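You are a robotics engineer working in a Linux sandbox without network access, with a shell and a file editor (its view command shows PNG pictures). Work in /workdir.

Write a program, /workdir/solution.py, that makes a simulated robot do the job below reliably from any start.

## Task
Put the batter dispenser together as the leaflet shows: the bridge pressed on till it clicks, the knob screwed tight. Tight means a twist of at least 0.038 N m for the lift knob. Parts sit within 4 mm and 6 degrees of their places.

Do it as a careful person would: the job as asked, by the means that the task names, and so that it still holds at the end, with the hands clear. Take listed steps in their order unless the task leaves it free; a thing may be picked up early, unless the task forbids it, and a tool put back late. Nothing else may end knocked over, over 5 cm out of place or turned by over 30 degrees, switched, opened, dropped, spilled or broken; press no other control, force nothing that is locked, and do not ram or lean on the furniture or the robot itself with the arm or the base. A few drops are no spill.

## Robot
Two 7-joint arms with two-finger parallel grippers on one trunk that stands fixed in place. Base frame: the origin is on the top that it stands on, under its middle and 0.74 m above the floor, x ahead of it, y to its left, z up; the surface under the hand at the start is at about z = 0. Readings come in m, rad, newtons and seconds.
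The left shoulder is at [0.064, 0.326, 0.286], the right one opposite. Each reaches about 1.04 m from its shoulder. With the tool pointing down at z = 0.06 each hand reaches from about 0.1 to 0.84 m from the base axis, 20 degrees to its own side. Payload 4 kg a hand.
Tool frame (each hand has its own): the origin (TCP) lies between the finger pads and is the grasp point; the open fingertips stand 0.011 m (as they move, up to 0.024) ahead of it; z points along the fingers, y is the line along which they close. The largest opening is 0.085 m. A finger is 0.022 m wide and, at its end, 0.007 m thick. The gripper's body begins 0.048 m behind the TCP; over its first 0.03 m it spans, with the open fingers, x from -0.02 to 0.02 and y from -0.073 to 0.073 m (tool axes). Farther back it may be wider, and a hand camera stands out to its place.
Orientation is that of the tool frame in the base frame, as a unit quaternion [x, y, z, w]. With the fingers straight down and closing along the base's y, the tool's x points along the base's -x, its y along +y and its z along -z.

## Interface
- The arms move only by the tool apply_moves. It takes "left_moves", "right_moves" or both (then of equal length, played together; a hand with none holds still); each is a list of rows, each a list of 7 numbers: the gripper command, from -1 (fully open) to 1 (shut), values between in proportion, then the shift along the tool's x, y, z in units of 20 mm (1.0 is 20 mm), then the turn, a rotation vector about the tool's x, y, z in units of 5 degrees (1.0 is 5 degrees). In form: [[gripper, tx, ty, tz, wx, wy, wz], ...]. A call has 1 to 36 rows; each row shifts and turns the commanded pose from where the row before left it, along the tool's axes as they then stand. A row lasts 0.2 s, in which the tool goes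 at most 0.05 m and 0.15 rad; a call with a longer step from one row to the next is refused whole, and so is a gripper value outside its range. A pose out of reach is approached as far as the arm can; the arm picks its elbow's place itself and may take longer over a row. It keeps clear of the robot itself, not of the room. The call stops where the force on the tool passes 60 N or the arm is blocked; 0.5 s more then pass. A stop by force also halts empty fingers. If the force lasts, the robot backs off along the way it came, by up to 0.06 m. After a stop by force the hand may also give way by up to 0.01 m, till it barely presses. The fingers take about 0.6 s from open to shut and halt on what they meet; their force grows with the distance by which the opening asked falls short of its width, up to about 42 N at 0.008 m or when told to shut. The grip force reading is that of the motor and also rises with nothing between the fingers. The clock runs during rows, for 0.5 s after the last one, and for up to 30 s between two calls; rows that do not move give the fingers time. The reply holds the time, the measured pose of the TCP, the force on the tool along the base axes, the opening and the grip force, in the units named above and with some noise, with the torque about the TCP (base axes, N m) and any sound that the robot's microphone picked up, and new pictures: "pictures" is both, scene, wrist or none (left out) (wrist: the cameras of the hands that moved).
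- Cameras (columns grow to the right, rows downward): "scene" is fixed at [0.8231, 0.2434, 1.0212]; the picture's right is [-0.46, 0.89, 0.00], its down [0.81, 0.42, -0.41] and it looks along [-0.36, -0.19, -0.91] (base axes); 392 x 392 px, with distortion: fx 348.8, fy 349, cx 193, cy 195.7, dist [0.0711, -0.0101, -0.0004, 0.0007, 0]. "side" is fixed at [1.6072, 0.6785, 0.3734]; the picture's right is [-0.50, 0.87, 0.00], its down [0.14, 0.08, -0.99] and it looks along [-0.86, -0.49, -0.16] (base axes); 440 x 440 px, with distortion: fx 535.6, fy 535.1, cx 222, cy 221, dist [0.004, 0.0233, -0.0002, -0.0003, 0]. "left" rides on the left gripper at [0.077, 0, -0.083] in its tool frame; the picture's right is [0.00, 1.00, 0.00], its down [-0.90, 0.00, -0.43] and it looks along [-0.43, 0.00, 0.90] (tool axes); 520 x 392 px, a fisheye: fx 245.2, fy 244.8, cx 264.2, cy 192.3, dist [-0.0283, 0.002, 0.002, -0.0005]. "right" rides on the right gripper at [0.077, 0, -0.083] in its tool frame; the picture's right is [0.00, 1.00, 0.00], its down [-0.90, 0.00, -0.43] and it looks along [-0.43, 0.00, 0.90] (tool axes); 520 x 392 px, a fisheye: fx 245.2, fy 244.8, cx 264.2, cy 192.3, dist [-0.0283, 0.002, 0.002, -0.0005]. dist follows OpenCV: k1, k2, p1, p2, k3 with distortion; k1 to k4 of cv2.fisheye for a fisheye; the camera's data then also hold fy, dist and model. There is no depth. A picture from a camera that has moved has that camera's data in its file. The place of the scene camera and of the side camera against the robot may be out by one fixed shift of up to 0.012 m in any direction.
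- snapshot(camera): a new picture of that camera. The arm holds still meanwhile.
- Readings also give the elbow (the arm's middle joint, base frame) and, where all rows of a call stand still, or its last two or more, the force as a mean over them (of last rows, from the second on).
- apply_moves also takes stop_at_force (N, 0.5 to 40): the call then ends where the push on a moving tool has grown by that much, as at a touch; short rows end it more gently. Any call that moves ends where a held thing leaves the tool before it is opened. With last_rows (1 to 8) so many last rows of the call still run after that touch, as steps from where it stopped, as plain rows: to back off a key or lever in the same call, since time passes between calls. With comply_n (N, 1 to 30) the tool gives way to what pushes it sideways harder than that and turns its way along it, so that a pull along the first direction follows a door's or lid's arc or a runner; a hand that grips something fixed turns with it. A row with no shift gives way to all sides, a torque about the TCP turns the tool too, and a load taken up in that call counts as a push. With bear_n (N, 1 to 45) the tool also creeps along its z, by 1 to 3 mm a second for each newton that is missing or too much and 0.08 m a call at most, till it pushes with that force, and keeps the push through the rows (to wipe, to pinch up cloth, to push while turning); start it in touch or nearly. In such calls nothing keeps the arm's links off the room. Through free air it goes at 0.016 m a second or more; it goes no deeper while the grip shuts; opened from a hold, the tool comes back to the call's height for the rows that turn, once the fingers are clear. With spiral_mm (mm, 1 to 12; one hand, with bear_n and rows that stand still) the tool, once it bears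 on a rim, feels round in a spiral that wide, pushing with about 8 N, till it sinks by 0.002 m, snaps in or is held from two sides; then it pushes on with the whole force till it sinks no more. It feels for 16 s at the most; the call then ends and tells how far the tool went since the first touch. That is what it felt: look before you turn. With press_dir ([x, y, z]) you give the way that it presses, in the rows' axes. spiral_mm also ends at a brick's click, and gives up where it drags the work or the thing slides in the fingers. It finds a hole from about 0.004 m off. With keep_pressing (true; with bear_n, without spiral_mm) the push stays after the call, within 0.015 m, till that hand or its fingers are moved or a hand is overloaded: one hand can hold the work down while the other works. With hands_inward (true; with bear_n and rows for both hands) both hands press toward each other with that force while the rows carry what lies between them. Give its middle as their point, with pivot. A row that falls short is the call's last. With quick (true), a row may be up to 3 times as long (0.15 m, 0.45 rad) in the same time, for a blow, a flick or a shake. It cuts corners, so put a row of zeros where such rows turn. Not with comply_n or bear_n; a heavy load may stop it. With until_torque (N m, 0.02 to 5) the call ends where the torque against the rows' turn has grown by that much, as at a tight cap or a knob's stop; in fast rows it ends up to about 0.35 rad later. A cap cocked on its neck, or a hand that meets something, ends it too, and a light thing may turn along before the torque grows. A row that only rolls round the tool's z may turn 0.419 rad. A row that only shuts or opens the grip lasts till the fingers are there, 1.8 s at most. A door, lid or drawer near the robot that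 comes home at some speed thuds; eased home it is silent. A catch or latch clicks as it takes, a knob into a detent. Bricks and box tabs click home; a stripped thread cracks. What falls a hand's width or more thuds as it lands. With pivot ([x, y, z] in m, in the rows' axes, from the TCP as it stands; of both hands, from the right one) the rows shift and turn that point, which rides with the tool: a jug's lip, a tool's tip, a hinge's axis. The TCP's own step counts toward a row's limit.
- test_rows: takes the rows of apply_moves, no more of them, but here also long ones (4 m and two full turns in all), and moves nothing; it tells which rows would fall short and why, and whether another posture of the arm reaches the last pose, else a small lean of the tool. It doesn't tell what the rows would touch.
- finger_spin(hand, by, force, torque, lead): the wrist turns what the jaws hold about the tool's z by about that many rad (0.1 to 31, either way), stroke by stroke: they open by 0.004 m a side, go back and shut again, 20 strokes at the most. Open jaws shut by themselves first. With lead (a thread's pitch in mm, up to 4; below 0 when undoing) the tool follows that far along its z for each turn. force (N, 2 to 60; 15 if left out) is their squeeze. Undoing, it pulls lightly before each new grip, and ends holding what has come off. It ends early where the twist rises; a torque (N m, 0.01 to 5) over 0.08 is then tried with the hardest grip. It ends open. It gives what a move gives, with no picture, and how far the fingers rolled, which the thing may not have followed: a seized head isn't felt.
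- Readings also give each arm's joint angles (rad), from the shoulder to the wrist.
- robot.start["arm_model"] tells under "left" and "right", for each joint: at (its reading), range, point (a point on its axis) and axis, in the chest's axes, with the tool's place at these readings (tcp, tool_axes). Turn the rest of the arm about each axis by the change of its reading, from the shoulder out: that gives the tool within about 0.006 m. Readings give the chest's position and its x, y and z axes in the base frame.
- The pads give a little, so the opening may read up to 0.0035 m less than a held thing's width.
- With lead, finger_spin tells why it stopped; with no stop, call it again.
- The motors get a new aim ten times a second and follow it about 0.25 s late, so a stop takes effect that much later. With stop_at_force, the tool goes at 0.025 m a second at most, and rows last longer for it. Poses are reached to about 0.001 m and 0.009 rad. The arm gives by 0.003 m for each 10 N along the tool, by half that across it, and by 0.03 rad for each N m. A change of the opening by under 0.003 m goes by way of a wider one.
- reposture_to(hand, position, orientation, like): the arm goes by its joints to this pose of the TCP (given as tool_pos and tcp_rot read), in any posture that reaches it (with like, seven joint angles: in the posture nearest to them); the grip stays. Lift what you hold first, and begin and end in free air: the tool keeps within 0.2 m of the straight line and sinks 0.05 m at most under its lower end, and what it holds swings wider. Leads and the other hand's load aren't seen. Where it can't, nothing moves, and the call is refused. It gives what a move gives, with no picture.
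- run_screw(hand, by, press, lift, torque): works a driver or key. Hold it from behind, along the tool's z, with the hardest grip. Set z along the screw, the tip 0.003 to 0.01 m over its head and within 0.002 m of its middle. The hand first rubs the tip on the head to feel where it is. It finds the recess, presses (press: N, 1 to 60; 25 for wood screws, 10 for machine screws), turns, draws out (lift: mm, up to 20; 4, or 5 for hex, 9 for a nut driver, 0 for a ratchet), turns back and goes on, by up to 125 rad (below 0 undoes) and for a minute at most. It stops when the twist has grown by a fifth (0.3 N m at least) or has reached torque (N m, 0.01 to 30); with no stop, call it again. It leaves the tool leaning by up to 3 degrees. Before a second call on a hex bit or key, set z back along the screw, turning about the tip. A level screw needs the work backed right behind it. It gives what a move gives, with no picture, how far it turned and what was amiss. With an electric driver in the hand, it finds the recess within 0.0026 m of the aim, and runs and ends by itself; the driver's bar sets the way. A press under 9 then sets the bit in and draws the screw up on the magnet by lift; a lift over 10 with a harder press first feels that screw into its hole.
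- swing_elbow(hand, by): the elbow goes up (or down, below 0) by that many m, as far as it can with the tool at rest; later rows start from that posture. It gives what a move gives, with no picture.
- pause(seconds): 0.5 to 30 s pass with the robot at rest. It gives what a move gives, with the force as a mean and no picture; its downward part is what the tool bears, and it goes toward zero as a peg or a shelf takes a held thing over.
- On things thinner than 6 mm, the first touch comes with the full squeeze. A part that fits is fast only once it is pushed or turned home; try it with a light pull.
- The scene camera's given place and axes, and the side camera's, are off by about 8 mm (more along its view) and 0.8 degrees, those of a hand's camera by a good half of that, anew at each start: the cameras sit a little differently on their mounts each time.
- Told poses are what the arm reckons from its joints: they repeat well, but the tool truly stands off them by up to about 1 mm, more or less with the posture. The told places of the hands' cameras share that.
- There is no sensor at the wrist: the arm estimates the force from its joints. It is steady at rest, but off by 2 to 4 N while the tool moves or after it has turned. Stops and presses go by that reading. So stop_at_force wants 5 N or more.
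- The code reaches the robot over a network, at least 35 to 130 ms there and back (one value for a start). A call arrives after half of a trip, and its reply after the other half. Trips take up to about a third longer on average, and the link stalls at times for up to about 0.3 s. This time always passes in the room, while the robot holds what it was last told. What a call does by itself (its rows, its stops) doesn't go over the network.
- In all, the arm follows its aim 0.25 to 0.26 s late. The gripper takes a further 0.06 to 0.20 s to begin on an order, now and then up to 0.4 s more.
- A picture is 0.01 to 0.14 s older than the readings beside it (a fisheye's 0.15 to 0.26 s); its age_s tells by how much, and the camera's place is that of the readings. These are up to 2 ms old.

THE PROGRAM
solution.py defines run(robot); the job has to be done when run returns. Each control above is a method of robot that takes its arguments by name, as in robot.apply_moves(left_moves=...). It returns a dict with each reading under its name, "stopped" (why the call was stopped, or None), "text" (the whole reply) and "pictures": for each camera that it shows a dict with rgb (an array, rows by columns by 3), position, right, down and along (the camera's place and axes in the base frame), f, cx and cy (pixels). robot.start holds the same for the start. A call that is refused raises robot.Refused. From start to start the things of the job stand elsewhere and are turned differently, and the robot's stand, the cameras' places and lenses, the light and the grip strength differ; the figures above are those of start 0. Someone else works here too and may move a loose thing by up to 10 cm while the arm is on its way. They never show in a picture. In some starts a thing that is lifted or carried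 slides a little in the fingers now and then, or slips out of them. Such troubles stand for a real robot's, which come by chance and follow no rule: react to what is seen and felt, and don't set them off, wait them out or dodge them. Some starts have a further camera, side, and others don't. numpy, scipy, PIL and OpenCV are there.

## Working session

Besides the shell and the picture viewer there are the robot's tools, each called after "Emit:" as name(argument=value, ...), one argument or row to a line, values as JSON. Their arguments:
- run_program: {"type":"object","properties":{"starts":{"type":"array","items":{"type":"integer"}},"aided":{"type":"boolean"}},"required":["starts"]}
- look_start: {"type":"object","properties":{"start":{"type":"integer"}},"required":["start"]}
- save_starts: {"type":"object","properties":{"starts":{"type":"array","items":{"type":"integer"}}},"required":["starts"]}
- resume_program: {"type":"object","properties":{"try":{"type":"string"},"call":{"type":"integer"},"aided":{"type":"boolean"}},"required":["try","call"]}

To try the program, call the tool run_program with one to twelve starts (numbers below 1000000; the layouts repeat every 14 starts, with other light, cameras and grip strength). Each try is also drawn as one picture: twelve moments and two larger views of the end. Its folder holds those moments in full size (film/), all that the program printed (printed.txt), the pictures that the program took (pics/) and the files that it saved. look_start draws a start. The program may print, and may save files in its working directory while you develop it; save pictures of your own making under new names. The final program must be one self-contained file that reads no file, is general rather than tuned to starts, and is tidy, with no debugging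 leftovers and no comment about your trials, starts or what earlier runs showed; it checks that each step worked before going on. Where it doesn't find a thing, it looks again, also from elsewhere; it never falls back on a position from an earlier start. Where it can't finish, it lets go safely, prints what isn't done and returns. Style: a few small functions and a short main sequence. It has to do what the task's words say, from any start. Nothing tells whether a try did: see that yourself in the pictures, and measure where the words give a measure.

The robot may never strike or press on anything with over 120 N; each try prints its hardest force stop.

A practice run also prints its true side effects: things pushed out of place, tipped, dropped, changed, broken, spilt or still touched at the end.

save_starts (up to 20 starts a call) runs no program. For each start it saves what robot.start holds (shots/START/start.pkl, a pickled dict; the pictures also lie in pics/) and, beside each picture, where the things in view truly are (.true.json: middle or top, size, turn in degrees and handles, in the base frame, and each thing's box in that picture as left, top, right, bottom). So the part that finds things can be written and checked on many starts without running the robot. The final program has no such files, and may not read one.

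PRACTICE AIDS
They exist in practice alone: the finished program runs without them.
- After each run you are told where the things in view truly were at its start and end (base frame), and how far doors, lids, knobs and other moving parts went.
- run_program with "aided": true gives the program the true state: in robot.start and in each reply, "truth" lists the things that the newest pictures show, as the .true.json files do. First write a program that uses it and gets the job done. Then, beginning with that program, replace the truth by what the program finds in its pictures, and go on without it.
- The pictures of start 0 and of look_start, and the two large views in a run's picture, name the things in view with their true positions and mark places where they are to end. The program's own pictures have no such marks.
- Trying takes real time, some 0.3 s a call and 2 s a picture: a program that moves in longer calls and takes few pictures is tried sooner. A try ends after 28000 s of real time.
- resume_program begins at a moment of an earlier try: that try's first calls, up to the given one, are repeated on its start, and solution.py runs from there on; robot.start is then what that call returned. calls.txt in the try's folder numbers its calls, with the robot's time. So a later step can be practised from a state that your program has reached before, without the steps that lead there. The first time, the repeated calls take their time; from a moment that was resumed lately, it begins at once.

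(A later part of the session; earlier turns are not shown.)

```bash
cd /workdir/dev; for r in 025_start27 025_start23; do echo "### $r"; ./dv $r 190 | grep -v -e '^locate' -e '^stock' -e '^calib' -e TOUCH -e '^refine'; done
```

```text
### 025_start27
== cup from call 55
plan cup right cost 1.5 tilt 0
gripped cup #69 214s r [0.2965 0.1313 0.0316] F [-1.1 -1.8  1.1] M 0.010 w 0.0499 20.6 true [0.297, 0.131, 0.015] [0.0, 0.03] -70.0 0
in hand cup #79 v19 0.81 err(0.3 -0.8 0.9) tilt 0.4/1 d [ 0.1 -0.6 -0.3] [-0.1  0.3  0. ]
down cup #82 249s r [0.4841 0.0202 0.0439] F [-1.4  2.3  0.7] M 0.210 w 0.0499 20.8 true [0.484, 0.021, 0.027] [0.012, 0.043] 22.0 1 off [-0.4 -0.8  0.2]
seat cup #93 v21 0.65 err(0.1 0.6 -0.4) tilt 0.6/0
== hoop from call 93
plan hoop right cost 0.0 tilt 0
gripped hoop #105 288s r [0.6306 0.0457 0.0352] F [-2.  -0.8  0. ] M 0.040 w 0.0279 20.5 true [0.692, 0.057, 0.017] [0.0, 0.034] 100.0 0
in hand hoop #115 v25 0.82 err(-0.4 0.5 -1.0 0.8d) tilt 0.3/0 d [-0.6  0.   5.4] [ 0.2  0.1 -0.5]
stuck hoop #118 311s r [ 0.4283 -0.0362  0.2061] F [ 0.2  2.4 -3.6] M 0.070 w 0.0279 21.2 true [0.472, 0.008, 0.184] [0.166, 0.201] 136.0 0 off [ 0.2 -0.1 25.7]
stuck hoop #121 315s r [ 0.4281 -0.0361  0.206 ] F [ 1.4  0.9 -0.7] M 0.020 w 0.0279 20.9 true [0.472, 0.008, 0.184] [0.166, 0.202] 136.0 0 off [ 1.1 -1.  25.6]
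stuck hoop #124 319s r [ 0.4284 -0.0358  0.2023] F [ 2.6 -0.5 -0.6] M 0.110 w 0.0279 20.6 true [0.472, 0.009, 0.18] [0.163, 0.197] 136.0 0 off [-0.8  1.3 21.9]
down hoop #127 325s r [ 0.4289 -0.0356  0.1806] F [-2.  -1.4 -1.2] M 0.340 w 0.0279 21.2 true [0.473, 0.009, 0.158] [0.14, 0.175] 136.0 0 off [-0.2 -0.6  0.2]
seat hoop #138 v27 0.83 err(-0.8 -0.7 -0.0 0.5d) tilt 1.0/1
== hopper from call 138
plan hopper right cost 1.4 tilt 15
gripped hopper #151 362s r [ 0.7016 -0.1418  0.1271] F [0.9 0.5 1.7] M 0.060 w 0.0047 18.9 true [0.739, -0.11, 0.06] [-0.001, 0.122] -27.0 1
in hand hopper #161 v31 0.98 err(-0.7 -0.1 1.5) tilt 2.0/2 d [-0.2  2.9  0.1] [0.8 0.2 0.2]
down hopper #164 395s r [0.4365 0.0235 0.1815] F [-1.8 -0.4  0.9] M 0.020 w 0.0047 18.7 true [0.484, 0.021, 0.114] [0.053, 0.174] -70.0 0 off [0.1 0.3 0.4]
seat hopper #175 v33 0.84 err(-0.6 -0.8 0.5) tilt 0.3/1
== rod from call 175
plan rod right cost 0.0 tilt 0
gripped rod #189 439s r [ 0.3078 -0.0297  0.1628] F [-1.3 -1.6 -0.7] M 0.060 w 0.0059 18.7 true [0.308, -0.029, 0.096] [0.008, 0.184] -173.0 0
in hand rod #199 v37 0.89 err(-0.8 -0.6 1.0) tilt 0.2/0 d [ 0.2 -0.3  0. ] [ 0.1  0.  -0. ]
down rod #202 471s r [0.4844 0.0199 0.2116] F [-1.7  0.3  2.1] M 0.080 w 0.0059 19.6 true [0.484, 0.02, 0.145] [0.057, 0.233] 136.0 1 off [1.2 0.2 0.6]
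seat rod #213 v39 0.65 err(-0.3 -0.2 0.1) tilt 0.4/1
== spring from call 213
plan spring right cost 0.0 tilt 0
gripped spring #227 515s r [ 0.2657 -0.0358  0.0716] F [-0.8 -0.8 -0.5] M -0.030 w 0.0127 21.1 true [0.266, -0.036, 0.045] [0.026, 0.063] -173.0 0
in hand spring #237 v43 0.96 err(1.4 -2.3 -3.8) tilt 0.1/1 d [-3.9 -0.6  3. ] [-0.   0.3 -0. ]
stuck spring #242 538s r [0.4827 0.0248 0.2781] F [-1.3  0.6  0. ] M 0.140 w 0.0127 21.0 true [0.484, 0.024, 0.251] [0.233, 0.27] 95.0 1 off [ 0.9 -0.4 21.1]
stuck spring #245 541s r [0.4804 0.0267 0.278 ] F [0.5 1.1 2.1] M -0.090 w 0.0127 20.6 true [0.482, 0.026, 0.251] [0.233, 0.27] 94.0 1 off [-0.3  0.4 21. ]
stuck spring #248 547s r [0.4833 0.0243 0.2661] F [0.7 1.6 3.1] M 0.250 w 0.0127 20.7 true [0.484, 0.023, 0.239] [0.221, 0.258] 95.0 1 off [0.4 0.1 9.1]
stuck spring #251 550s r [0.483  0.0258 0.2661] F [ 0.7 -0.6  2.4] M 0.280 w 0.0127 20.8 true [0.484, 0.025, 0.239] [0.221, 0.258] 95.0 1 off [ 0.2 -0.5  9.1]
stuck spring #254 554s r [0.4812 0.0246 0.266 ] F [ 1.9 -0.7  1.3] M 0.130 w 0.0127 20.6 true [0.482, 0.024, 0.239] [0.221, 0.258] 94.0 1 off [0.5 0.4 9. ]
stuck spring #257 557s r [0.4806 0.0282 0.2664] F [ 1.7 -1.4  2.2] M -0.040 w 0.0127 20.6 true [0.481, 0.027, 0.24] [0.221, 0.258] 95.0 1 off [1.  0.9 9.4]
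down spring #260 562s r [0.4845 0.0229 0.254 ] F [-0.2 -0.3  2.2] M 0.010 w 0.0127 21.0 true [0.485, 0.022, 0.227] [0.209, 0.246] 95.0 1 off [ 0.6 -0.3 -3. ]
seat spring #273 v45 0.75 err(0.1 -0.1 -0.3) tilt 0.3/1
== bridge from call 273
plan bridge right cost 0.1 tilt 0
gripped bridge #287 611s r [ 0.5519 -0.1429  0.0407] F [0.9 0.2 0.2] M -0.020 w 0.022 21.0 true [0.552, -0.142, 0.014] [0.0, 0.027] -5.0 0
in hand bridge #297 v49 0.79 err(-0.6 -1.2 -0.4 0.4d) tilt 0.2/0 d [-0.4  0.1 -0.2] [ 0.1  0.1 -0.1]
down bridge #302 637s r [0.484  0.022  0.2451] F [ 3.9  0.3 -0.5] M -0.090 w 0.022 21.3 true [0.484, 0.022, 0.218] [0.204, 0.232] -44.0 0 off [-0.4 -0.2 -4.2]
   #304 644s apply_moves down bridge heard: snap
down bridge #304 644s r [0.4834 0.021  0.2046] F [-1.3  0.6  3.3] M 0.170 w 0.022 20.6 true [0.484, 0.022, 0.177] [0.164, 0.191] -44.0 1 off [ 0.2  0.3 -0.7]
seat bridge #315 v51 0.87 err(-0.5 -0.6 0.9 0.2d) tilt 0.1/1
== knob from call 315
plan knob right cost 10.6 tilt 0
gripped knob #329 684s r [ 0.2244 -0.0401  0.0595] F [-1.1 -0.8 -0.5] M -0.230 w 0.0301 20.7 true [0.225, -0.04, 0.04] [0.026, 0.054] -173.0 0
in hand knob #339 v55 0.82 err(0.5 0.2 -0.7) tilt 0.2/0 d [-0.9 -0.3 -0. ] [-0. -0.  0.]
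on tip knob #343 706s r [0.4833 0.0219 0.2641] F [2.  0.3 1.8] M 0.150 w 0.0295 20.7 true [0.484, 0.022, 0.245] [0.231, 0.259] 177.0 1
gripped rod #353 732s l [0.4701 0.0182 0.2071] F [0.  0.1 0. ] M -0.110 w 0.0059 18.9 true [0.483, 0.021, 0.145] [0.057, 0.233] 137.0 0
rolled knob #354 740s r [0.4831 0.0213 0.2632] F [ 2.3 -0.7  5.1] M 0.130 w 0.0295 21.0 true [0.483, 0.022, 0.244] [0.23, 0.258] -111.0 0
pulled knob #355 742s r [0.4826 0.0211 0.2672] F [ 5.3  1.  -6.8] M 0.030 w 0.0295 20.7 true [0.483, 0.021, 0.248] [0.234, 0.262] -110.0 0
   #357 806s finger_spin pulled knob fingers rolled: 12.217 | strokes: 5
spun knob #357 806s r [0.4842 0.0217 0.2627] F [2.3 2.1 2.8] M 0.150 w 0.0437 0.0 true [0.484, 0.022, 0.242] [0.228, 0.256] -86.0 1
   #358 866s finger_spin spun knob fingers rolled: 13.439 | strokes: 5
spun knob #358 866s r [0.4838 0.0217 0.261 ] F [1.2 2.3 3.3] M 0.200 w 0.0443 0.1 true [0.484, 0.022, 0.24] [0.226, 0.254] -137.0 0
   #359 914s finger_spin spun knob fingers rolled: 6.528 | strokes: 5 | stopped: the twist at the wrist rose to the torque asked for
spun knob #359 914s r [0.4844 0.0214 0.26  ] F [ 2.5 -1.4  2.7] M 0.390 w 0.0443 0.1 true [0.484, 0.022, 0.239] [0.225, 0.253] -159.0 1
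   #360 920s finger_spin spun knob fingers rolled: 0.506 | strokes: 1
spun knob #360 920s r [0.4843 0.0214 0.2601] F [ 2.8 -1.3  2.9] M 0.250 w 0.0443 0.1 true [0.484, 0.022, 0.239] [0.225, 0.253] 172.0 1
   #365 938s finger_spin spun knob fingers rolled: 0.035 | strokes: 2 | stopped: the twist at the wrist rose to the torque asked for
spun knob #365 938s r [0.484  0.0216 0.2604] F [3.9 0.4 3.4] M 0.290 w 0.0443 0.2 true [0.484, 0.022, 0.239] [0.225, 0.253] 137.0 1
   #366 952s finger_spin spun knob fingers rolled: 0.506 | strokes: 2
spun knob #366 952s r [0.4838 0.0215 0.2605] F [ 2.5 -0.1  3.5] M 0.180 w 0.0443 0.1 true [0.484, 0.022, 0.239] [0.225, 0.253] 100.0 1
   #371 970s finger_spin spun knob fingers rolled: 0.052 | strokes: 2 | stopped: the twist at the wrist rose to the torque asked for
spun knob #371 970s r [0.4843 0.0216 0.2603] F [ 0.5 -1.6  3.8] M 0.340 w 0.0443 0.0 true [0.484, 0.022, 0.239] [0.225, 0.253] 70.0 1
   #372 976s finger_spin spun knob fingers rolled: 0.506 | strokes: 1
spun knob #372 976s r [0.4845 0.0216 0.2604] F [2.3 0.1 2.2] M 0.250 w 0.0443 0.0 true [0.484, 0.022, 0.239] [0.225, 0.253] 42.0 1
   #377 994s finger_spin spun knob fingers rolled: 0.017 | strokes: 2 | stopped: the twist at the wrist rose to the torque asked for
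spun knob #377 994s r [0.4842 0.0217 0.2608] F [ 1.6 -1.   2.8] M 0.250 w 0.0443 0.1 true [0.484, 0.022, 0.239] [0.225, 0.253] 14.0 1
   #378 1000s finger_spin spun knob fingers rolled: 0.506 | strokes: 1
spun knob #378 1000s r [0.484  0.0218 0.2608] F [0.6 0.4 2.4] M 0.250 w 0.045 0.1 true [0.484, 0.022, 0.239] [0.225, 0.253] -14.0 1
   #383 1027s finger_spin spun knob fingers rolled: 0.035 | strokes: 2 | stopped: the twist at the wrist rose to the torque asked for
spun knob #383 1027s r [0.4846 0.0216 0.2603] F [ 1.7 -0.5  1.5] M 0.380 w 0.0443 0.1 true [0.484, 0.022, 0.239] [0.225, 0.253] -45.0 1
   #384 1041s finger_spin spun knob fingers rolled: 0.506 | strokes: 2
spun knob #384 1041s r [0.4845 0.0216 0.2604] F [2.8 1.5 4.7] M 0.270 w 0.0443 0.1 true [0.484, 0.022, 0.239] [0.225, 0.253] -81.0 1
   #389 1059s finger_spin spun knob fingers rolled: 0.035 | strokes: 2 | stopped: the twist at the wrist rose to the torque asked for
spun knob #389 1059s r [0.4846 0.0217 0.2606] F [ 2.3 -0.5  2.9] M 0.300 w 0.0443 0.1 true [0.484, 0.022, 0.239] [0.225, 0.253] -112.0 1
   #390 1065s finger_spin spun knob fingers rolled: 0.506 | strokes: 1
spun knob #390 1065s r [0.4847 0.0216 0.2607] F [2.7 0.4 2.9] M 0.280 w 0.045 0.1 true [0.484, 0.022, 0.239] [0.225, 0.253] -140.0 1
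   #395 1083s finger_spin spun knob fingers rolled: 0.035 | strokes: 2 | stopped: the twist at the wrist rose to the torque asked for
spun knob #395 1083s r [0.4845 0.0214 0.2607] F [ 1.2 -0.6  1.9] M 0.230 w 0.045 0.2 true [0.483, 0.022, 0.239] [0.225, 0.253] -169.0 1
   #396 1096s finger_spin spun knob fingers rolled: 0.506 | strokes: 2
spun knob #396 1096s r [0.4843 0.0212 0.2609] F [ 2.6 -1.1  3.3] M 0.430 w 0.0443 0.0 true [0.483, 0.021, 0.239] [0.225, 0.253] 157.0 1
   #401 1114s finger_spin spun knob fingers rolled: 0.035 | strokes: 2 | stopped: the twist at the wrist rose to the torque asked for
spun knob #401 1114s r [0.4845 0.0211 0.2603] F [ 3.6 -1.4  3.5] M 0.150 w 0.0443 0.1 true [0.483, 0.022, 0.239] [0.225, 0.253] 126.0 1
   #402 1120s finger_spin spun knob fingers rolled: 0.506 | strokes: 1
spun knob #402 1120s r [0.4846 0.0211 0.26  ] F [1.5 0.7 2.6] M 0.270 w 0.0443 0.1 true [0.484, 0.022, 0.239] [0.225, 0.253] 98.0 1
PRINT Not done: the knob did not get tight. Not mounted: nothing.
END #413 1149s cpu 47
### 025_start23
== cup from call 55
plan cup left cost 2.6 tilt 0
gripped cup #69 195s l [ 0.127  -0.1421  0.0329] F [-0.2 -1.2 -0.3] M -0.010 w 0.0493 29.7 true [0.126, -0.142, 0.015] [0.0, 0.03] -26.0 0
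in hand cup #79 v19 0.72 err(1.0 -0.0 0.3) tilt 0.3/0 d [-1.1 -0.5  0.2] [-0.   0.3  0. ]
down cup #82 232s l [ 0.1566 -0.0099  0.045 ] F [1.2 0.  0.9] M -0.020 w 0.0493 29.5 true [0.157, -0.009, 0.027] [0.012, 0.042] -165.0 0 off [0.7 0.8 0.8]
seat cup #93 v21 0.92 err(-0.1 -1.1 0.1) tilt 0.4/0
== hoop from call 93
plan hoop right cost 2.4 tilt 15
gripped hoop #108 279s r [0.0904 0.1936 0.0364] F [-0.9  0.   0.1] M -0.080 w 0.0279 29.8 true [0.024, 0.194, 0.017] [0.0, 0.034] -91.0 0
in hand hoop #118 v25 0.91 err(1.1 0.4 -0.7 -0.4d) tilt 0.5/0 d [0.7 0.6 0.5] [-0.3 -0.6  0.3]
down hoop #121 305s r [ 0.2416 -0.0158  0.1767] F [-1.7  1.8  1.2] M 0.130 w 0.0279 29.9 true [0.175, -0.011, 0.158] [0.14, 0.175] -94.0 1 off [ 0.3 -0.1 -0.6]
seat hoop #132 v27 0.85 err(0.5 0.7 -1.0 0.0d) tilt 0.9/1
== hopper from call 132
plan hopper right cost 0.0 tilt 0
gripped hopper #145 344s r [0.3113 0.1707 0.1244] F [ 1.8 -0.4 -1.6] M 0.080 w 0.004 27.0 true [0.298, 0.217, 0.06] [-0.001, 0.121] -14.0 1
   #149 352s reposture_to gripped hopper heard: thud | stopped (right hand): the held thing left the tool; the commanded pose is now the measured one
PRINT Trying again: the hopper slipped out.
   truth {'name': 'batter hopper', 'centre': [0.323, 0.185, 0.035], 'size': [0.114, 0.114, 0.12], 'yaw': -38.0, 'tilt': 63, 'foot_top_z': [-0.056, 0.126]}
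   #151 354s apply_moves gripped hopper right hand out of reach, approached as far as the arm can: row 5 (row 5: joint 6 at its end (1 is at the shoulder); short by 0.004 m and 0.0 rad)
   truth {'name': 'batter hopper', 'centre': [0.323, 0.186, 0.035], 'size': [0.114, 0.114, 0.12], 'yaw': -39.0, 'tilt': 63, 'foot_top_z': [-0.057, 0.126]}
far hopper #160 v31 0.80 ERR[-0. -0. -1.] lean 63/63
near hopper #160 v31 0.78 ERR[-0. -0. -1.] lean 63/63
plan hopper left cost 7.6 tilt 43
plan hopper left cost 7.8 tilt 28
   #162 379s reposture_to plan hopper the left forearm leant on something, up to 20 N | stopped (left hand): the arm was blocked (forearm on something outside); the commanded pose is now the
   #163 381s apply_moves plan hopper the left forearm leant on something, up to 50 N | stopped in row 2 (left hand): the arm was blocked; the commanded pose is now the measured one
   #164 383s apply_moves plan hopper the left forearm leant on something, up to 50 N | stopped in row 2 (left hand): the arm was blocked (forearm on something outside); the commanded pose is
   #165 384s pause plan hopper the left forearm leant on something, up to 5 N
   #167 392s apply_moves locate hopper the left forearm leant on something, up to 11 N
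gripped hopper #174 400s l [0.3887 0.2308 0.0593] F [ 0.9 -0.5  1.7] M -0.110 w 0.0053 27.8 true [0.325, 0.186, 0.035] [-0.057, 0.126] -38.0 63
in hand hopper #184 v35 0.86 err(1.5 -0.5 0.6) tilt 0.9/1 d [-0.2 -2.   0.1] [-0.7  0.5 -0.4]
down hopper #187 437s l [ 0.1378 -0.0544  0.18  ] F [-1.6 -0.4  1.7] M -0.070 w 0.0053 27.9 true [0.159, -0.011, 0.113] [0.052, 0.174] 145.0 1 off [ 1.8 -0.1 -0.8]
seat hopper #198 v37 0.90 err(0.0 0.9 -0.3) tilt 0.6/1
== rod from call 198
plan rod left cost 4.2 tilt 15
gripped rod #212 473s l [ 0.1695 -0.3341  0.164 ] F [ 0.7 -0.8 -0.6] M -0.090 w 0.0059 27.7 true [0.167, -0.337, 0.096] [0.008, 0.184] -71.0 0
in hand rod #222 v41 0.78 err(-0.1 0.6 0.3) tilt 0.2/1 d [ 0.5 -0.4  0. ] [-0.   0.2 -0. ]
down rod #225 503s l [ 0.1595 -0.0058  0.2128] F [0.5 0.6 3.6] M 0.180 w 0.0059 27.3 true [0.159, -0.01, 0.145] [0.057, 0.233] -34.0 0 off [ 0.1  0.8 -0.1]
seat rod #236 v43 0.76 err(-0.1 0.0 0.3) tilt 0.5/1
== spring from call 236
plan spring left cost 1.5 tilt 15
gripped spring #248 539s l [ 0.1841 -0.3738  0.0741] F [-0.8  0.1 -0.4] M -0.050 w 0.0121 30.0 true [0.181, -0.377, 0.045] [0.026, 0.063] -66.0 0
in hand spring #258 v47 0.84 err(0.0 1.2 -2.7) tilt 0.6/1 d [-0.1 -0.5  0. ] [ 0.  -0.3  0. ]
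down spring #263 566s l [ 0.1568 -0.0065  0.2529] F [-0.8 -1.8  1.5] M 0.020 w 0.0121 29.9 true [0.157, -0.011, 0.226] [0.207, 0.244] -27.0 1 off [-0.2  0.4 -3.2]
seat spring #276 v49 0.89 err(0.6 0.4 0.8) tilt 0.3/1
== bridge from call 276
plan bridge left cost 0.1 tilt 0
gripped bridge #290 613s l [ 0.2953 -0.1718  0.0409] F [ 0.7 -1.6  1.1] M -0.100 w 0.022 29.8 true [0.293, -0.172, 0.014] [0.0, 0.027] 101.0 0
in hand bridge #300 v53 0.63 err(-0.3 0.6 -0.8 -6.1d) tilt 0.1/0 d [1.2 0.  0.2] [-0.   0.1  0. ]
down bridge #305 642s l [ 0.1567 -0.0108  0.2483] F [ 1.8 -0.1  0.6] M 0.000 w 0.022 30.4 true [0.158, -0.011, 0.221] [0.207, 0.235] -88.0 1 off [ 0.9 -0.5 -1.4]
down bridge #307 650s l [ 0.1556 -0.0109  0.2046] F [-0.4  1.7  0.4] M -0.070 w 0.022 29.9 true [0.157, -0.011, 0.177] [0.164, 0.191] -88.0 1 off [-0.4  0.1 -1.1]
seat bridge #318 v55 0.88 err(0.5 0.3 -0.5 -0.6d) tilt 0.1/1
== knob from call 318
plan knob left cost 1222.5 tilt 0
plan knob left cost 1.6 tilt 15
gripped knob #332 689s l [ 0.1974 -0.4132  0.062 ] F [-0.6  0.6  1.3] M 0.030 w 0.0299 30.1 true [0.196, -0.417, 0.04] [0.026, 0.055] -70.0 2
put knob #339 721s l [0.291  0.1658 0.036 ] F [ 1.1 -0.1 -0.8] M -0.020 w 0.0299 29.5 true [0.291, 0.169, 0.014] [0.0, 0.028] 120.0 1 off [ 1.  -1.1 -0. ]
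plan knob right cost 2.6 tilt 0
gripped knob #357 758s r [0.2919 0.17   0.0341] F [ 0.4 -1.5 -0.8] M 0.080 w 0.0299 29.4 true [0.292, 0.169, 0.014] [0.0, 0.028] 120.0 0
in hand knob #367 v61 0.84 err(1.2 0.3 0.4) tilt 0.1/0 d [-1.5 -0.2  0.2] [-0.  -0.1 -0. ]
on tip knob #371 783s r [ 0.156  -0.0101  0.2651] F [ 0.9 -1.  -0.3] M -0.390 w 0.0299 29.7 true [0.156, -0.01, 0.245] [0.231, 0.259] -112.0 0
gripped rod #381 807s l [0.1667 0.0004 0.2077] F [ 1.1 -0.4 -2.1] M -0.120 w 0.0055 28.0 true [0.157, -0.01, 0.145] [0.057, 0.233] -34.0 1
rolled knob #382 815s r [ 0.1564 -0.0094  0.2638] F [ 1.4 -7.   7.4] M -0.050 w 0.0299 29.8 true [0.156, -0.009, 0.244] [0.23, 0.258] -38.0 1
pulled knob #383 817s r [ 0.1561 -0.0102  0.2651] F [ 1.7 -6.1 -6. ] M -0.070 w 0.0299 30.5 true [0.156, -0.01, 0.245] [0.231, 0.259] -38.0 0
   #385 879s finger_spin pulled knob fingers rolled: 12.741 | strokes: 5
spun knob #385 879s r [ 0.1562 -0.0097  0.2617] F [ 1.7 -5.3 -1.6] M 0.060 w 0.0444 0.1 true [0.156, -0.01, 0.242] [0.228, 0.256] -48.0 0
   #386 950s finger_spin spun knob fingers rolled: 15.708 | strokes: 6
spun knob #386 950s r [ 0.1559 -0.0097  0.2589] F [ 2.4 -6.5 -2.5] M -0.020 w 0.0444 0.1 true [0.156, -0.01, 0.24] [0.225, 0.254] 132.0 0
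   #387 987s finger_spin spun knob fingers rolled: 3.822 | strokes: 4 | stopped: the twist at the wrist rose to the torque asked for
spun knob #387 987s r [ 0.1554 -0.0093  0.2587] F [ 2.4 -3.7 -1.7] M 0.000 w 0.0444 0.0 true [0.156, -0.01, 0.239] [0.225, 0.253] -98.0 1
   #388 998s finger_spin spun knob fingers rolled: 0.035 | strokes: 2 | stopped: the twist at the wrist rose to the torque asked for
spun knob #388 998s r [ 0.1556 -0.0093  0.2588] F [ 2.5 -5.  -2.3] M 0.050 w 0.0444 0.0 true [0.156, -0.01, 0.239] [0.225, 0.253] -105.0 1
skew 5.656104759454011 {'name': 'guide bridge', 'centre': [0.156, -0.01, 0.177], 'size': [0.111, 0.021, 0.027], 'yaw': -88.0, 'tilt': 1, 'foot_top_z': [0.164, 0.191]} {'name': 'dispenser sta
skew 0.22163173697742958 {'name': 'guide bridge', 'centre': [0.156, -0.01, 0.177], 'size': [0.111, 0.021, 0.027], 'yaw': -93.0, 'tilt': 1, 'foot_top_z': [0.164, 0.191]} {'name': 'dispenser s
END #421 1057s cpu 49
```

```bash
cd /workdir; ls; ls dev runs | head -100; wc -l dev/p1.py dev/p2.py dev/p3.py dev/tail.py; cat dev/build.sh; cat dev/p1.py
```

```text
dev
pics
runs
shots
solution.py
start0
dev:
base.py
build.sh
collect.py
dims.py
dims2.py
dims3.py
dims4.py
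dims5.py
dims6.py
dv
exp1.py
exp2.py
exp3.py
exp4.py
exp5.py
exp_head.py
kin.py
lm.py
m1.py
m2.py
m3.py
m4.py
mont.py
off.py
p1.bak
p1.py
p2.bak
p2.py
p3.bak
p3.py
sub.py
t1.py
t10.py
t11.py
t12.py
t13.py
t14.py
t15.py
t16.py
t17.py
t18.py
t2.py
t3.py
t4.py
t5.py
t6.py
t7.py
t8.py
t9.py
tail.py
vis0.py

runs:
002_start6
003_start13
004_start13
005_start1
006_start4
007_start4
008_start4
009_start4
010_start4
011_start4
012_start4
013_start4
014_start0
014_start1
014_start10
014_start11
014_start12
014_start2
014_start3
014_start5
014_start7
014_start9
015_start2
015_start4
016_start4
017_start2
018_start14
018_start15
018_start23
018_start27
019_start15
020_start15
021_start27
022_start2
023_start15
024_start15
025_start23
025_start27
  374 dev/p1.py
  191 dev/p2.py
  581 dev/p3.py
   95 dev/tail.py
 1241 total
cd /workdir/dev && cat p1.py p2.py p3.py tail.py > ../solution.py && echo "RESUME = ${1:-None}; ${2:-pass}" >> ../solution.py && python -B -c "import ast;ast.parse(open('../solution.py').read())"
"""Puts the batter dispenser together, guided by the two hand cameras."""
from contextlib import suppress
from dataclasses import dataclass, field

import cv2
import numpy as np
from numpy.linalg import inv, norm
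from scipy.spatial import Delaunay, cKDTree
from scipy.spatial.transform import Rotation

X, Y, Z = np.eye(3)
ROUND = np.arange(24) * np.pi / 12


class Trouble(Exception):
    """A step did not work out, and may be tried again."""


class Failure(Exception):
    """The job cannot go on."""


# ---------------------------------------------------------------- geometry

def pose(position=(0, 0, 0), rotation=(0, 0, 0)):
    T = np.eye(4)
    T[:3, :3] = Rotation.from_rotvec(rotation).as_matrix()
    T[:3, 3] = position
    return T


def turn(T):
    return Rotation.from_matrix(T[:3, :3]).as_rotvec()


def spin(angle):
    c, s = np.cos(angle), np.sin(angle)
    return np.array([[c, -s, 0, 0], [s, c, 0, 0], [0, 0, 1, 0], [0, 0, 0, 1]])


def pitch(angle):
    c, s = np.cos(angle), np.sin(angle)
    return np.array([[c, 0, s, 0], [0, 1, 0, 0], [-s, 0, c, 0], [0, 0, 0, 1]])


def lifted(T, height):
    return pose(Z * height) @ T


def backed(T, distance):
    return T @ pose(-Z * distance)


def carry(T, points):
    return points @ T[:3, :3].T + T[:3, 3]


def heading(T):
    return np.arctan2(T[1, 0] - T[0, 1], T[0, 0] + T[1, 1])


def lean(T):
    return np.arccos(np.clip(T[2, 2], -1, 1))


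def unit(v):
    return v / (norm(v, axis=-1, keepdims=True) + 1e-12)


def tool(position, yaw, tilt=0.0):
    """Fingers down with the camera toward yaw; tilt swings them toward the camera's side."""
    return pose(position, Z * yaw) @ np.diag([1, -1, -1, 1]) @ pitch(tilt)


def pads(position, yaw, tilt=0.0):
    """The tool pose that has the middle of the finger pads at this position."""
    return tool(position, yaw, tilt) @ pose(-0.012 * Z)


def overhang(tilt):
    """How far the fingers reach down below the middle of their pads."""
    return 0.012 * np.cos(tilt) + 0.011 * abs(np.sin(tilt))


def lying(height, degrees):
    return pose(Z * height) @ pitch(np.radians(degrees))


# ------------------------------------------------------------------- parts
# An edge is sampled as rows of: point, direction, and the normals of its two faces.

def line(p, q, first, second, step=0.006):
    p, q = np.array(p, float), np.array(q, float)
    n = max(3, int(norm(q - p) / step))
    points = p + np.outer((np.arange(n) + 1) / (n + 1), q - p)
    return np.stack(np.broadcast_arrays(points, unit(q - p), first, second), 1)


def circle(radius, z, side=1, face=1):
    n = int(np.clip(radius * 1600, 20, 56))
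    a = np.arange(n) * 2 * np.pi / n
    out = np.c_[np.cos(a), np.sin(a), np.zeros(n)]
    return np.stack(np.broadcast_arrays(out * radius + Z * z, np.cross(Z, out), out * side, Z * face), 1)


def frame(hx, hy, z, y=0.0, side=1, face=1):
    half, middle = np.array([hx, hy, 0]), np.array([0, y, z])
    return np.concatenate([line(middle + (out - np.cross(Z, out)) * half, middle + (out + np.cross(Z, out)) * half,
                                out * side, Z * face, min(0.006, max(hx, hy) / 4.6)) for out in (X, Y, -X, -Y)])


def box(hx, hy, low, high, y=0.0):
    corners = [line([i * hx, y + j * hy, low], [i * hx, y + j * hy, high], i * X, j * Y)
               for i in (-1, 1) for j in (-1, 1) if high - low > 0.015]
    return np.concatenate([frame(hx, hy, high, y), frame(hx, hy, low, y, face=-1), *corners])


def flanks(radius, low, high, eye):
    """The two outline edges of an upright cylinder as seen from eye."""
    toward = unit(eye * [1, 1, 0])
    away = np.arccos(min(1, radius / np.hypot(*eye[:2])))
    outs = [spin(a)[:3, :3] @ toward * radius for a in (-away, away)]
    return np.concatenate([line(out + Z * low, out + Z * high, toward, toward, 0.003) for out in outs])


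@dataclass(eq=False, repr=False)
class Part:
    """A thing's shape and handling, in its own frame: origin under its axis, z up."""
    name: str
    lines: list
    tubes: list = field(default_factory=list)   # radius, low, high
    mouth: tuple = (0.0, -1.0)                  # radius and height of the opening of a vessel
    thin: bool = False                          # whether it hides no more of the table than its edges do
    rests: tuple = (lying(0, 0),)               # the ways it can lie on the table, most upright first
    aliases: tuple = ()                         # other poses that have much the same outline
    spins: object = (0.0,)                      # turns that leave it looking the same
    grips: list = field(default_factory=list)   # y, lowest fingertip height, yaw of the hand
    tilts: tuple = (0, 15, 30, 45)
    waist: float = 0.0                          # height at which it is taken once it has tipped over
    width: float = 0.0
    pull: float = 0.02                          # how far it must rise to come free where it lies
    seat: float = 0.0                           # height of its foot in the finished dispenser

    def edges(self, eye=(0.3, 0, 0.3)):
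        return np.concatenate(self.lines + [flanks(*tube, np.array(eye)) for tube in self.tubes])

    def shows(self, edges, eye):
        """Which of the edge samples can be seen from eye."""
        points, sight = edges[:, 0], unit(eye - edges[:, 0])

        def passes(radius, z):
            crossing = points + sight * ((z - points[:, 2]) / np.maximum(sight[:, 2], 1e-3))[:, None]
            return np.hypot(*crossing.T[:2]) < radius

        hidden = (points[:, 2] < self.mouth[1]) & (passes(*self.mouth) != (np.hypot(*points.T[:2]) < self.mouth[0]))
        for radius, low, _ in self.tubes:
            hidden |= (points[:, 2] < low) & passes(radius, low)
        return (np.einsum("nij,nj->ni", edges[:, 2:], sight).max(1) > 0.03) & ~hidden

    def hides(self, T, grid):
        """Which points of a level grid the part hides from above."""
        points = carry(T, self.edges()[:, 0])[:, :2]
        if self.thin:
            return cKDTree(points).query(grid[..., :2], distance_upper_bound=0.01)[0] < 0.0035
        return Delaunay(np.r_[points, [T[:2, 3]]]).find_simplex(grid[..., :2]) >= 0

    def alike(self, T):
        return [T @ spin(angle) for angle in self.spins]

    def holds(self, T):
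        """Tool poses, in its own frame, by which the part can be taken where it stands or lies."""
        if lean(T) < 0.7:
            return [pads([0, y, low + overhang(t)], yaw, t) for y, low, yaw in self.grips for t in np.radians(self.tilts)]
        rest = pose(Z * T[2, 3]) @ pitch(lean(T))
        return [inv(rest) @ pads([x, y, max(z, 0.001 + overhang(t))], yaw, t)
                for x, y, z in carry(rest, np.array([[0, grip[0], self.waist] for grip in self.grips]))
                for yaw in (0, np.pi) for t in np.radians((-35, -20, 0, 20, 45, 55))]


POST = 0.080
STAND = Part("stand",
             [box(0.070, 0.085, 0.001, 0.010, 0.015), circle(0.0309, 0.016), circle(0.0253, 0.016, -1),
              box(0.0117, 0.0117, 0.012, 0.140, POST), frame(0.0052, 0.0052, 0.1785, POST)],
             aliases=tuple(pose(Y * 0.015, Z * angle) @ pose(Y * -0.015) for angle in ROUND[6::6]))
BLOCK = Part("block", [box(0.0649, 0.0298, 0, 0.026)], aliases=(spin(np.pi),))
CUP = Part("cup", [circle(0.0247, 0.030), circle(0.0247, 0, face=-1), circle(0.0238, 0.001, -1)], [(0.0247, 0, 0.030)],
           mouth=(0.0243, 0.030), rests=(lying(0, 0), lying(0.0247, 90), lying(0.030, 180)),
           spins=ROUND, grips=[(0, 0.008, 0)], waist=0.019, width=0.050, seat=0.012)
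HOOP = Part("hoop",
            [circle(0.059, 0.010), circle(0.051, 0.010, -1), circle(0.059, 0.002, face=-1), circle(0.051, 0.002, -1, -1),
             box(0.014, 0.014, 0, 0.034, POST), frame(0.0074, 0.0074, 0.034, POST, -1)],
            thin=True, aliases=tuple(map(spin, (-0.4, -0.2, 0.2, 0.4))),
            grips=[(POST, 0.011, yaw) for yaw in ROUND[::6]], width=0.028, seat=0.140)
HOPPER = Part("hopper", [circle(0.051, 0.120), circle(0.049, 0.120, -1), circle(0.0576, 0.097),
                         circle(0.013, 0.0205), circle(0.0055, 0.0205, -1)],
              mouth=(0.050, 0.120), rests=(lying(0, 0), lying(0.008, 63)), aliases=tuple(map(pose, 0.025 * np.array([X, Y, -X, -Y]))),
              spins=ROUND, grips=[(-0.050, 0.102, 0), (0.050, 0.102, 0)], tilts=(0, 15, 30, 45, 55),
              waist=0.117, width=0.005, pull=0.11, seat=0.053)
ROD = Part("rod", [circle(0.002, 0.176), circle(0.008, 0.078), circle(0.011, 0.019)],
           [(0.003, 0.038, 0.075), (0.003, 0.080, 0.175)],
           thin=True, rests=(lying(0.012, 93),),
           spins=ROUND, grips=[(0, 0.130, 0)], waist=0.145, width=0.006, pull=0.04, seat=0.057)
SPRING = Part("spring", [circle(0.006, 0.037), circle(0.006, 0, face=-1)], [(0.006, 0, 0.037)],
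              rests=(lying(0, 0), lying(0.006, 90)),
              spins=ROUND, grips=[(0, 0.022, 0)], waist=0.026, width=0.012, pull=0.04, seat=0.135)
BRIDGE = Part("bridge", [frame(0.0557, 0.009, 0.016), circle(0.011, 0.027), circle(0.0033, 0.027, -1)], [(0.011, 0.016, 0.027)],
              spins=(0, np.pi), grips=[(0, 0.006, 0), (0, 0.0175, np.pi / 2)], width=0.021, seat=0.164)
KNOB = Part("knob", [circle(0.012, 0.028), circle(0.0147, 0.0244), circle(0.0147, 0.013, face=-1), circle(0.009, 0, face=-1)],
            [(0.0147, 0.013, 0.0244)], rests=(lying(0, 0), lying(0.0147, 90), lying(0.028, 180)),
            spins=ROUND, grips=[(0, 0.010, 0)], waist=0.019, width=0.030, seat=0.225)
TIP = Part("rod's tip", [circle(0.0021, 0.176)], [(0.003, 0.138, 0.175)])
ORDER = (CUP, HOOP, HOPPER, ROD, SPRING, BRIDGE, KNOB)
ON_BLOCK = {KNOB: (0.042, 0, 0.026), SPRING: (0, 0, 0.026), ROD: (-0.042, 0, 0.008)}


# ------------------------------------------------------------------- robot

def beads(p, q, radius):
    """Spheres in a row, as x, y, z and radius."""
    n = int(norm(np.subtract(q, p)) / (0.8 * radius)) + 2
    return np.c_[np.linspace(p, q, n), np.full(n, radius)]


def gripper(opening):
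    """Spheres that fill the hand, in the tool frame."""
    y = opening / 2 + 0.003
    return np.concatenate([
        *(beads([0, s * y, 0.013], [0, s * (y + 0.008), -0.025], 0.011) for s in (-1, 1)),
        beads([0, -0.045 - y / 6, -0.048], [0, 0.045 + y / 6, -0.048], 0.020), beads([0, -0.050, -0.080], [0, 0.050, -0.080], 0.022),
        beads([0, 0, -0.130], [0, 0, -0.310], 0.048), beads([0.085, 0, -0.100], [0.050, 0, -0.120], 0.025),
        beads([-0.045, 0, -0.100], [-0.040, 0, -0.110], 0.025), beads([0.060, -0.030, -0.150], [0.060, 0.030, -0.150], 0.018)])


TRUNK = np.concatenate([box(0.105, 0.026, 0.090, 0.120)[:, 0] - 0.015 * X, line([0.02, 0, 0.12], [-0.13, 0, 0.74], X, X)[:, 0],
                        *(circle(0.055, z)[::2, 0] + [x, y, 0] for x, y, top in ((0, 0, 0.07), (0.06, 0.33, 0.3), (0.06, -0.33, 0.3))
                          for z in np.arange(0, top, 0.03))])
UPPER_ARM, FOREARM, WRIST = 0.4208, 0.3143, 0.3095


def joint_triple(T, weight):
    """The turns about z, y and z that give T: of the two sets, the one with the smaller (weighted) rolls."""
    return min(([np.arctan2(s * T[1, 2], s * T[0, 2]), s * lean(T), np.arctan2(s * T[2, 1], -s * T[2, 0])] for s in (1, -1)),
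               key=lambda q: weight * abs(q[0]) + abs(q[2]))


class Hand:
    def __init__(self, robot, name):
        self.robot, self.name, self.reply = robot, name, robot.start
        self.side = 1 if name == "left" else -1
        self.shoulder = np.array([0.06, 0.33 * self.side, 0.2857])
        self.room = 0.345             # how far to its side no wall can be in the arm's way
        self.command = -1.0
        self.mount = np.zeros(6)      # how the camera truly sits against its told place
        self.parked = False
        self.load = self.hold = None  # the part in the fingers, and the tool's pose in that part's frame
        self.said = ""                # the replies since the part was taken

    def call(self, control, **arguments):
        """Gives the robot an order for this hand; tells why it was stopped, if it was."""
        self.reply = getattr(self.robot, control)(**arguments)
        self.said += self.reply["text"]
        if self.load and (self.read("grip_width") < 0.5 * self.load.width or "left the tool" in self.reply["text"]):
            part, self.load = self.load, None
            raise Trouble(f"the {part.name} slipped out")
        return self.reply["stopped"]

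    def read(self, key):
        return np.array(self.reply[f"{self.name}_{key}"])

    @property
    def pose(self):
        return pose(self.read("tool_pos"), Rotation.from_quat(self.read("tcp_rot")).as_rotvec())

    def posture(self, T):
        """Joint angles for a tool pose with the elbow up; for a level tool, as high as the room at its side allows."""
        w = T[:3, 3] - WRIST * T[:3, 2] - self.shoulder
        bend = np.arccos(np.clip((w @ w - UPPER_ARM ** 2 - FOREARM ** 2) / (2 * UPPER_ARM * FOREARM), -1, 1))
        along = spin(np.arctan2(w[1], w[0])) @ pitch(np.arctan2(np.hypot(*w[:2]), w[2]))
        rise = pitch(-np.arctan2(FOREARM * np.sin(bend), UPPER_ARM + FOREARM * np.cos(bend)))
        for swivel in np.arange(0, 0.85, 0.05):
            upper = along @ spin(self.side * swivel) @ rise
            if T[2, 2] < -0.5 or self.side * (self.shoulder[1] + UPPER_ARM * upper[1, 2]) < self.room:
                break
        q = [*joint_triple(upper, 0.5), bend, *joint_triple(inv(upper @ pitch(bend)) @ T @ spin(np.pi), 1.5)]
        return q * np.array([-self.side, 1, self.side, 1, self.side, 1, self.side])

    def limbs(self, T):
        """Points along the arm, from the shoulder to the back of the hand."""
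        q = self.posture(T)
        elbow = self.shoulder + UPPER_ARM * (spin(-self.side * q[0]) @ pitch(q[1]))[:3, 2]
        joints = np.array([self.shoulder, elbow, T[:3, 3] - WRIST * T[:3, 2], T[:3, 3] - 0.15 * T[:3, 2]])
        return np.linspace(joints[:-1], joints[1:], 8).reshape(-1, 3)

    def bulge(self, T):
        """How far the arm sticks out sideways beyond both the hand and the room that is known."""
        return (self.side * self.limbs(T)[:, 1]).max() - max(self.room, self.side * T[1, 3])

    def strain(self, T):
        """Zero where the arm is at ease, large toward the ends of its joints and where it bulges."""
        q = abs(self.posture(T))
        over = [8 * (q[0] - 1.45), 0.7 - q[3], 2 * (q[3] - 2.25), q[4] - 2.5, 0.45 - q[5], 2 * (q[5] - 1.8),
                2 * (q[6] - 2.7), 100 * self.bulge(T)]
        return 10 * np.maximum(over, 0).sum() + 100 * (not 0.15 < q[3] < 2.5)

    def within_reach(self, T):
        """The pose, moved level and leaned till the elbow is not straight, folded or bulging, nor the wrist overbent."""
        out = unit((T[:3, 3] - WRIST * T[:3, 2] - self.shoulder) * [1, 1, 0])
        for _ in range(60):
            _, shoulder, _, elbow, _, wrist, roll = self.posture(T)
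            if not 0.45 < elbow < 2.4 or (shoulder < 0 and self.bulge(T) > 0.005):
                T = pose(out * 0.01 * np.sign(elbow - 1)) @ T
            elif abs(wrist) > 1.96:
                T = T @ spin(-self.side * roll) @ pitch(0.03 * np.sign(wrist)) @ spin(self.side * roll)
            else:
                break
        return T

    def play(self, steps, **options):
        """Runs steps, each a pose relative to the last; tells why they were stopped, if they were."""
        rows = [[self.command, *(T[:3, 3] / 0.02).tolist(), *(np.degrees(turn(T)) / 5).tolist()] for T in steps]
        for i in range(0, len(rows), 36):
            if self.call("apply_moves", **{f"{self.name}_moves": rows[i:i + 36]}, **options):
                break
        return self.reply["stopped"]

    def move(self, T, step=0.03, **options):
        """Goes straight to a pose, in steps of at most this length."""
        way = inv(self.pose) @ T
        n = int(max(norm(way[:3, 3]) / step, norm(turn(way)) / 0.13)) + 1
        path = [pose(way[:3, 3] * i / n, turn(way) * i / n) for i in range(n + 1)]
        return self.play([inv(a) @ b for a, b in zip(path, path[1:])], **options)

    def settle(self, T):
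        """Takes out what is left of the way to a pose."""
        for _ in range(2):
            if norm((self.pose - T)[:3, 3]) > 0.0004:
                self.move(T)

    def grip(self, opening):
        self.command = float(np.clip(1 - 2 * opening / 0.085, -1, 1))
        self.play([pose()])
        return float(self.read("grip_width"))

    def swing(self, T, onward=None):
        """Goes by the joints to a pose in free air, in a posture that suits the onward pose; detours if refused."""
        goal, ready = (T, T if onward is None else onward), tool([0.38, 0.27 * self.side, 0.50], 0)
        self.parked = False
        for route in ([goal], [(ready, ready), goal]):
            with suppress(self.robot.Refused):
                for U, suited in route:
                    self.call("reposture_to", hand=self.name, position=U[:3, 3].tolist(), like=self.posture(suited).tolist(),
                              orientation=Rotation.from_matrix(U[:3, :3]).as_quat().tolist())
                return
        raise Trouble(f"the {self.name} arm found no way")

    def rise(self, height):
        if self.pose[2, 3] < height - 0.01:
            self.move(self.within_reach(lifted(self.pose, height - self.pose[2, 3])))

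    def travel(self, T, height=0.32):
        """Goes to a pose over everything that stands on the table."""
        self.rise(height)
        self.swing(self.within_reach(lifted(T, max(0, height - T[2, 3]))), T)
        return self.move(T, stop_at_force=12)

    def park(self):
        if not self.parked:
            self.rise(0.32)
            self.swing(tool([0.44, 0.30 * self.side, 0.88], 0, 1.2))
            self.parked = True

    def look(self):
        self.call("pause", seconds=0.5)
        return View(self, self.robot.snapshot(camera=self.name)["pictures"][self.name])
```

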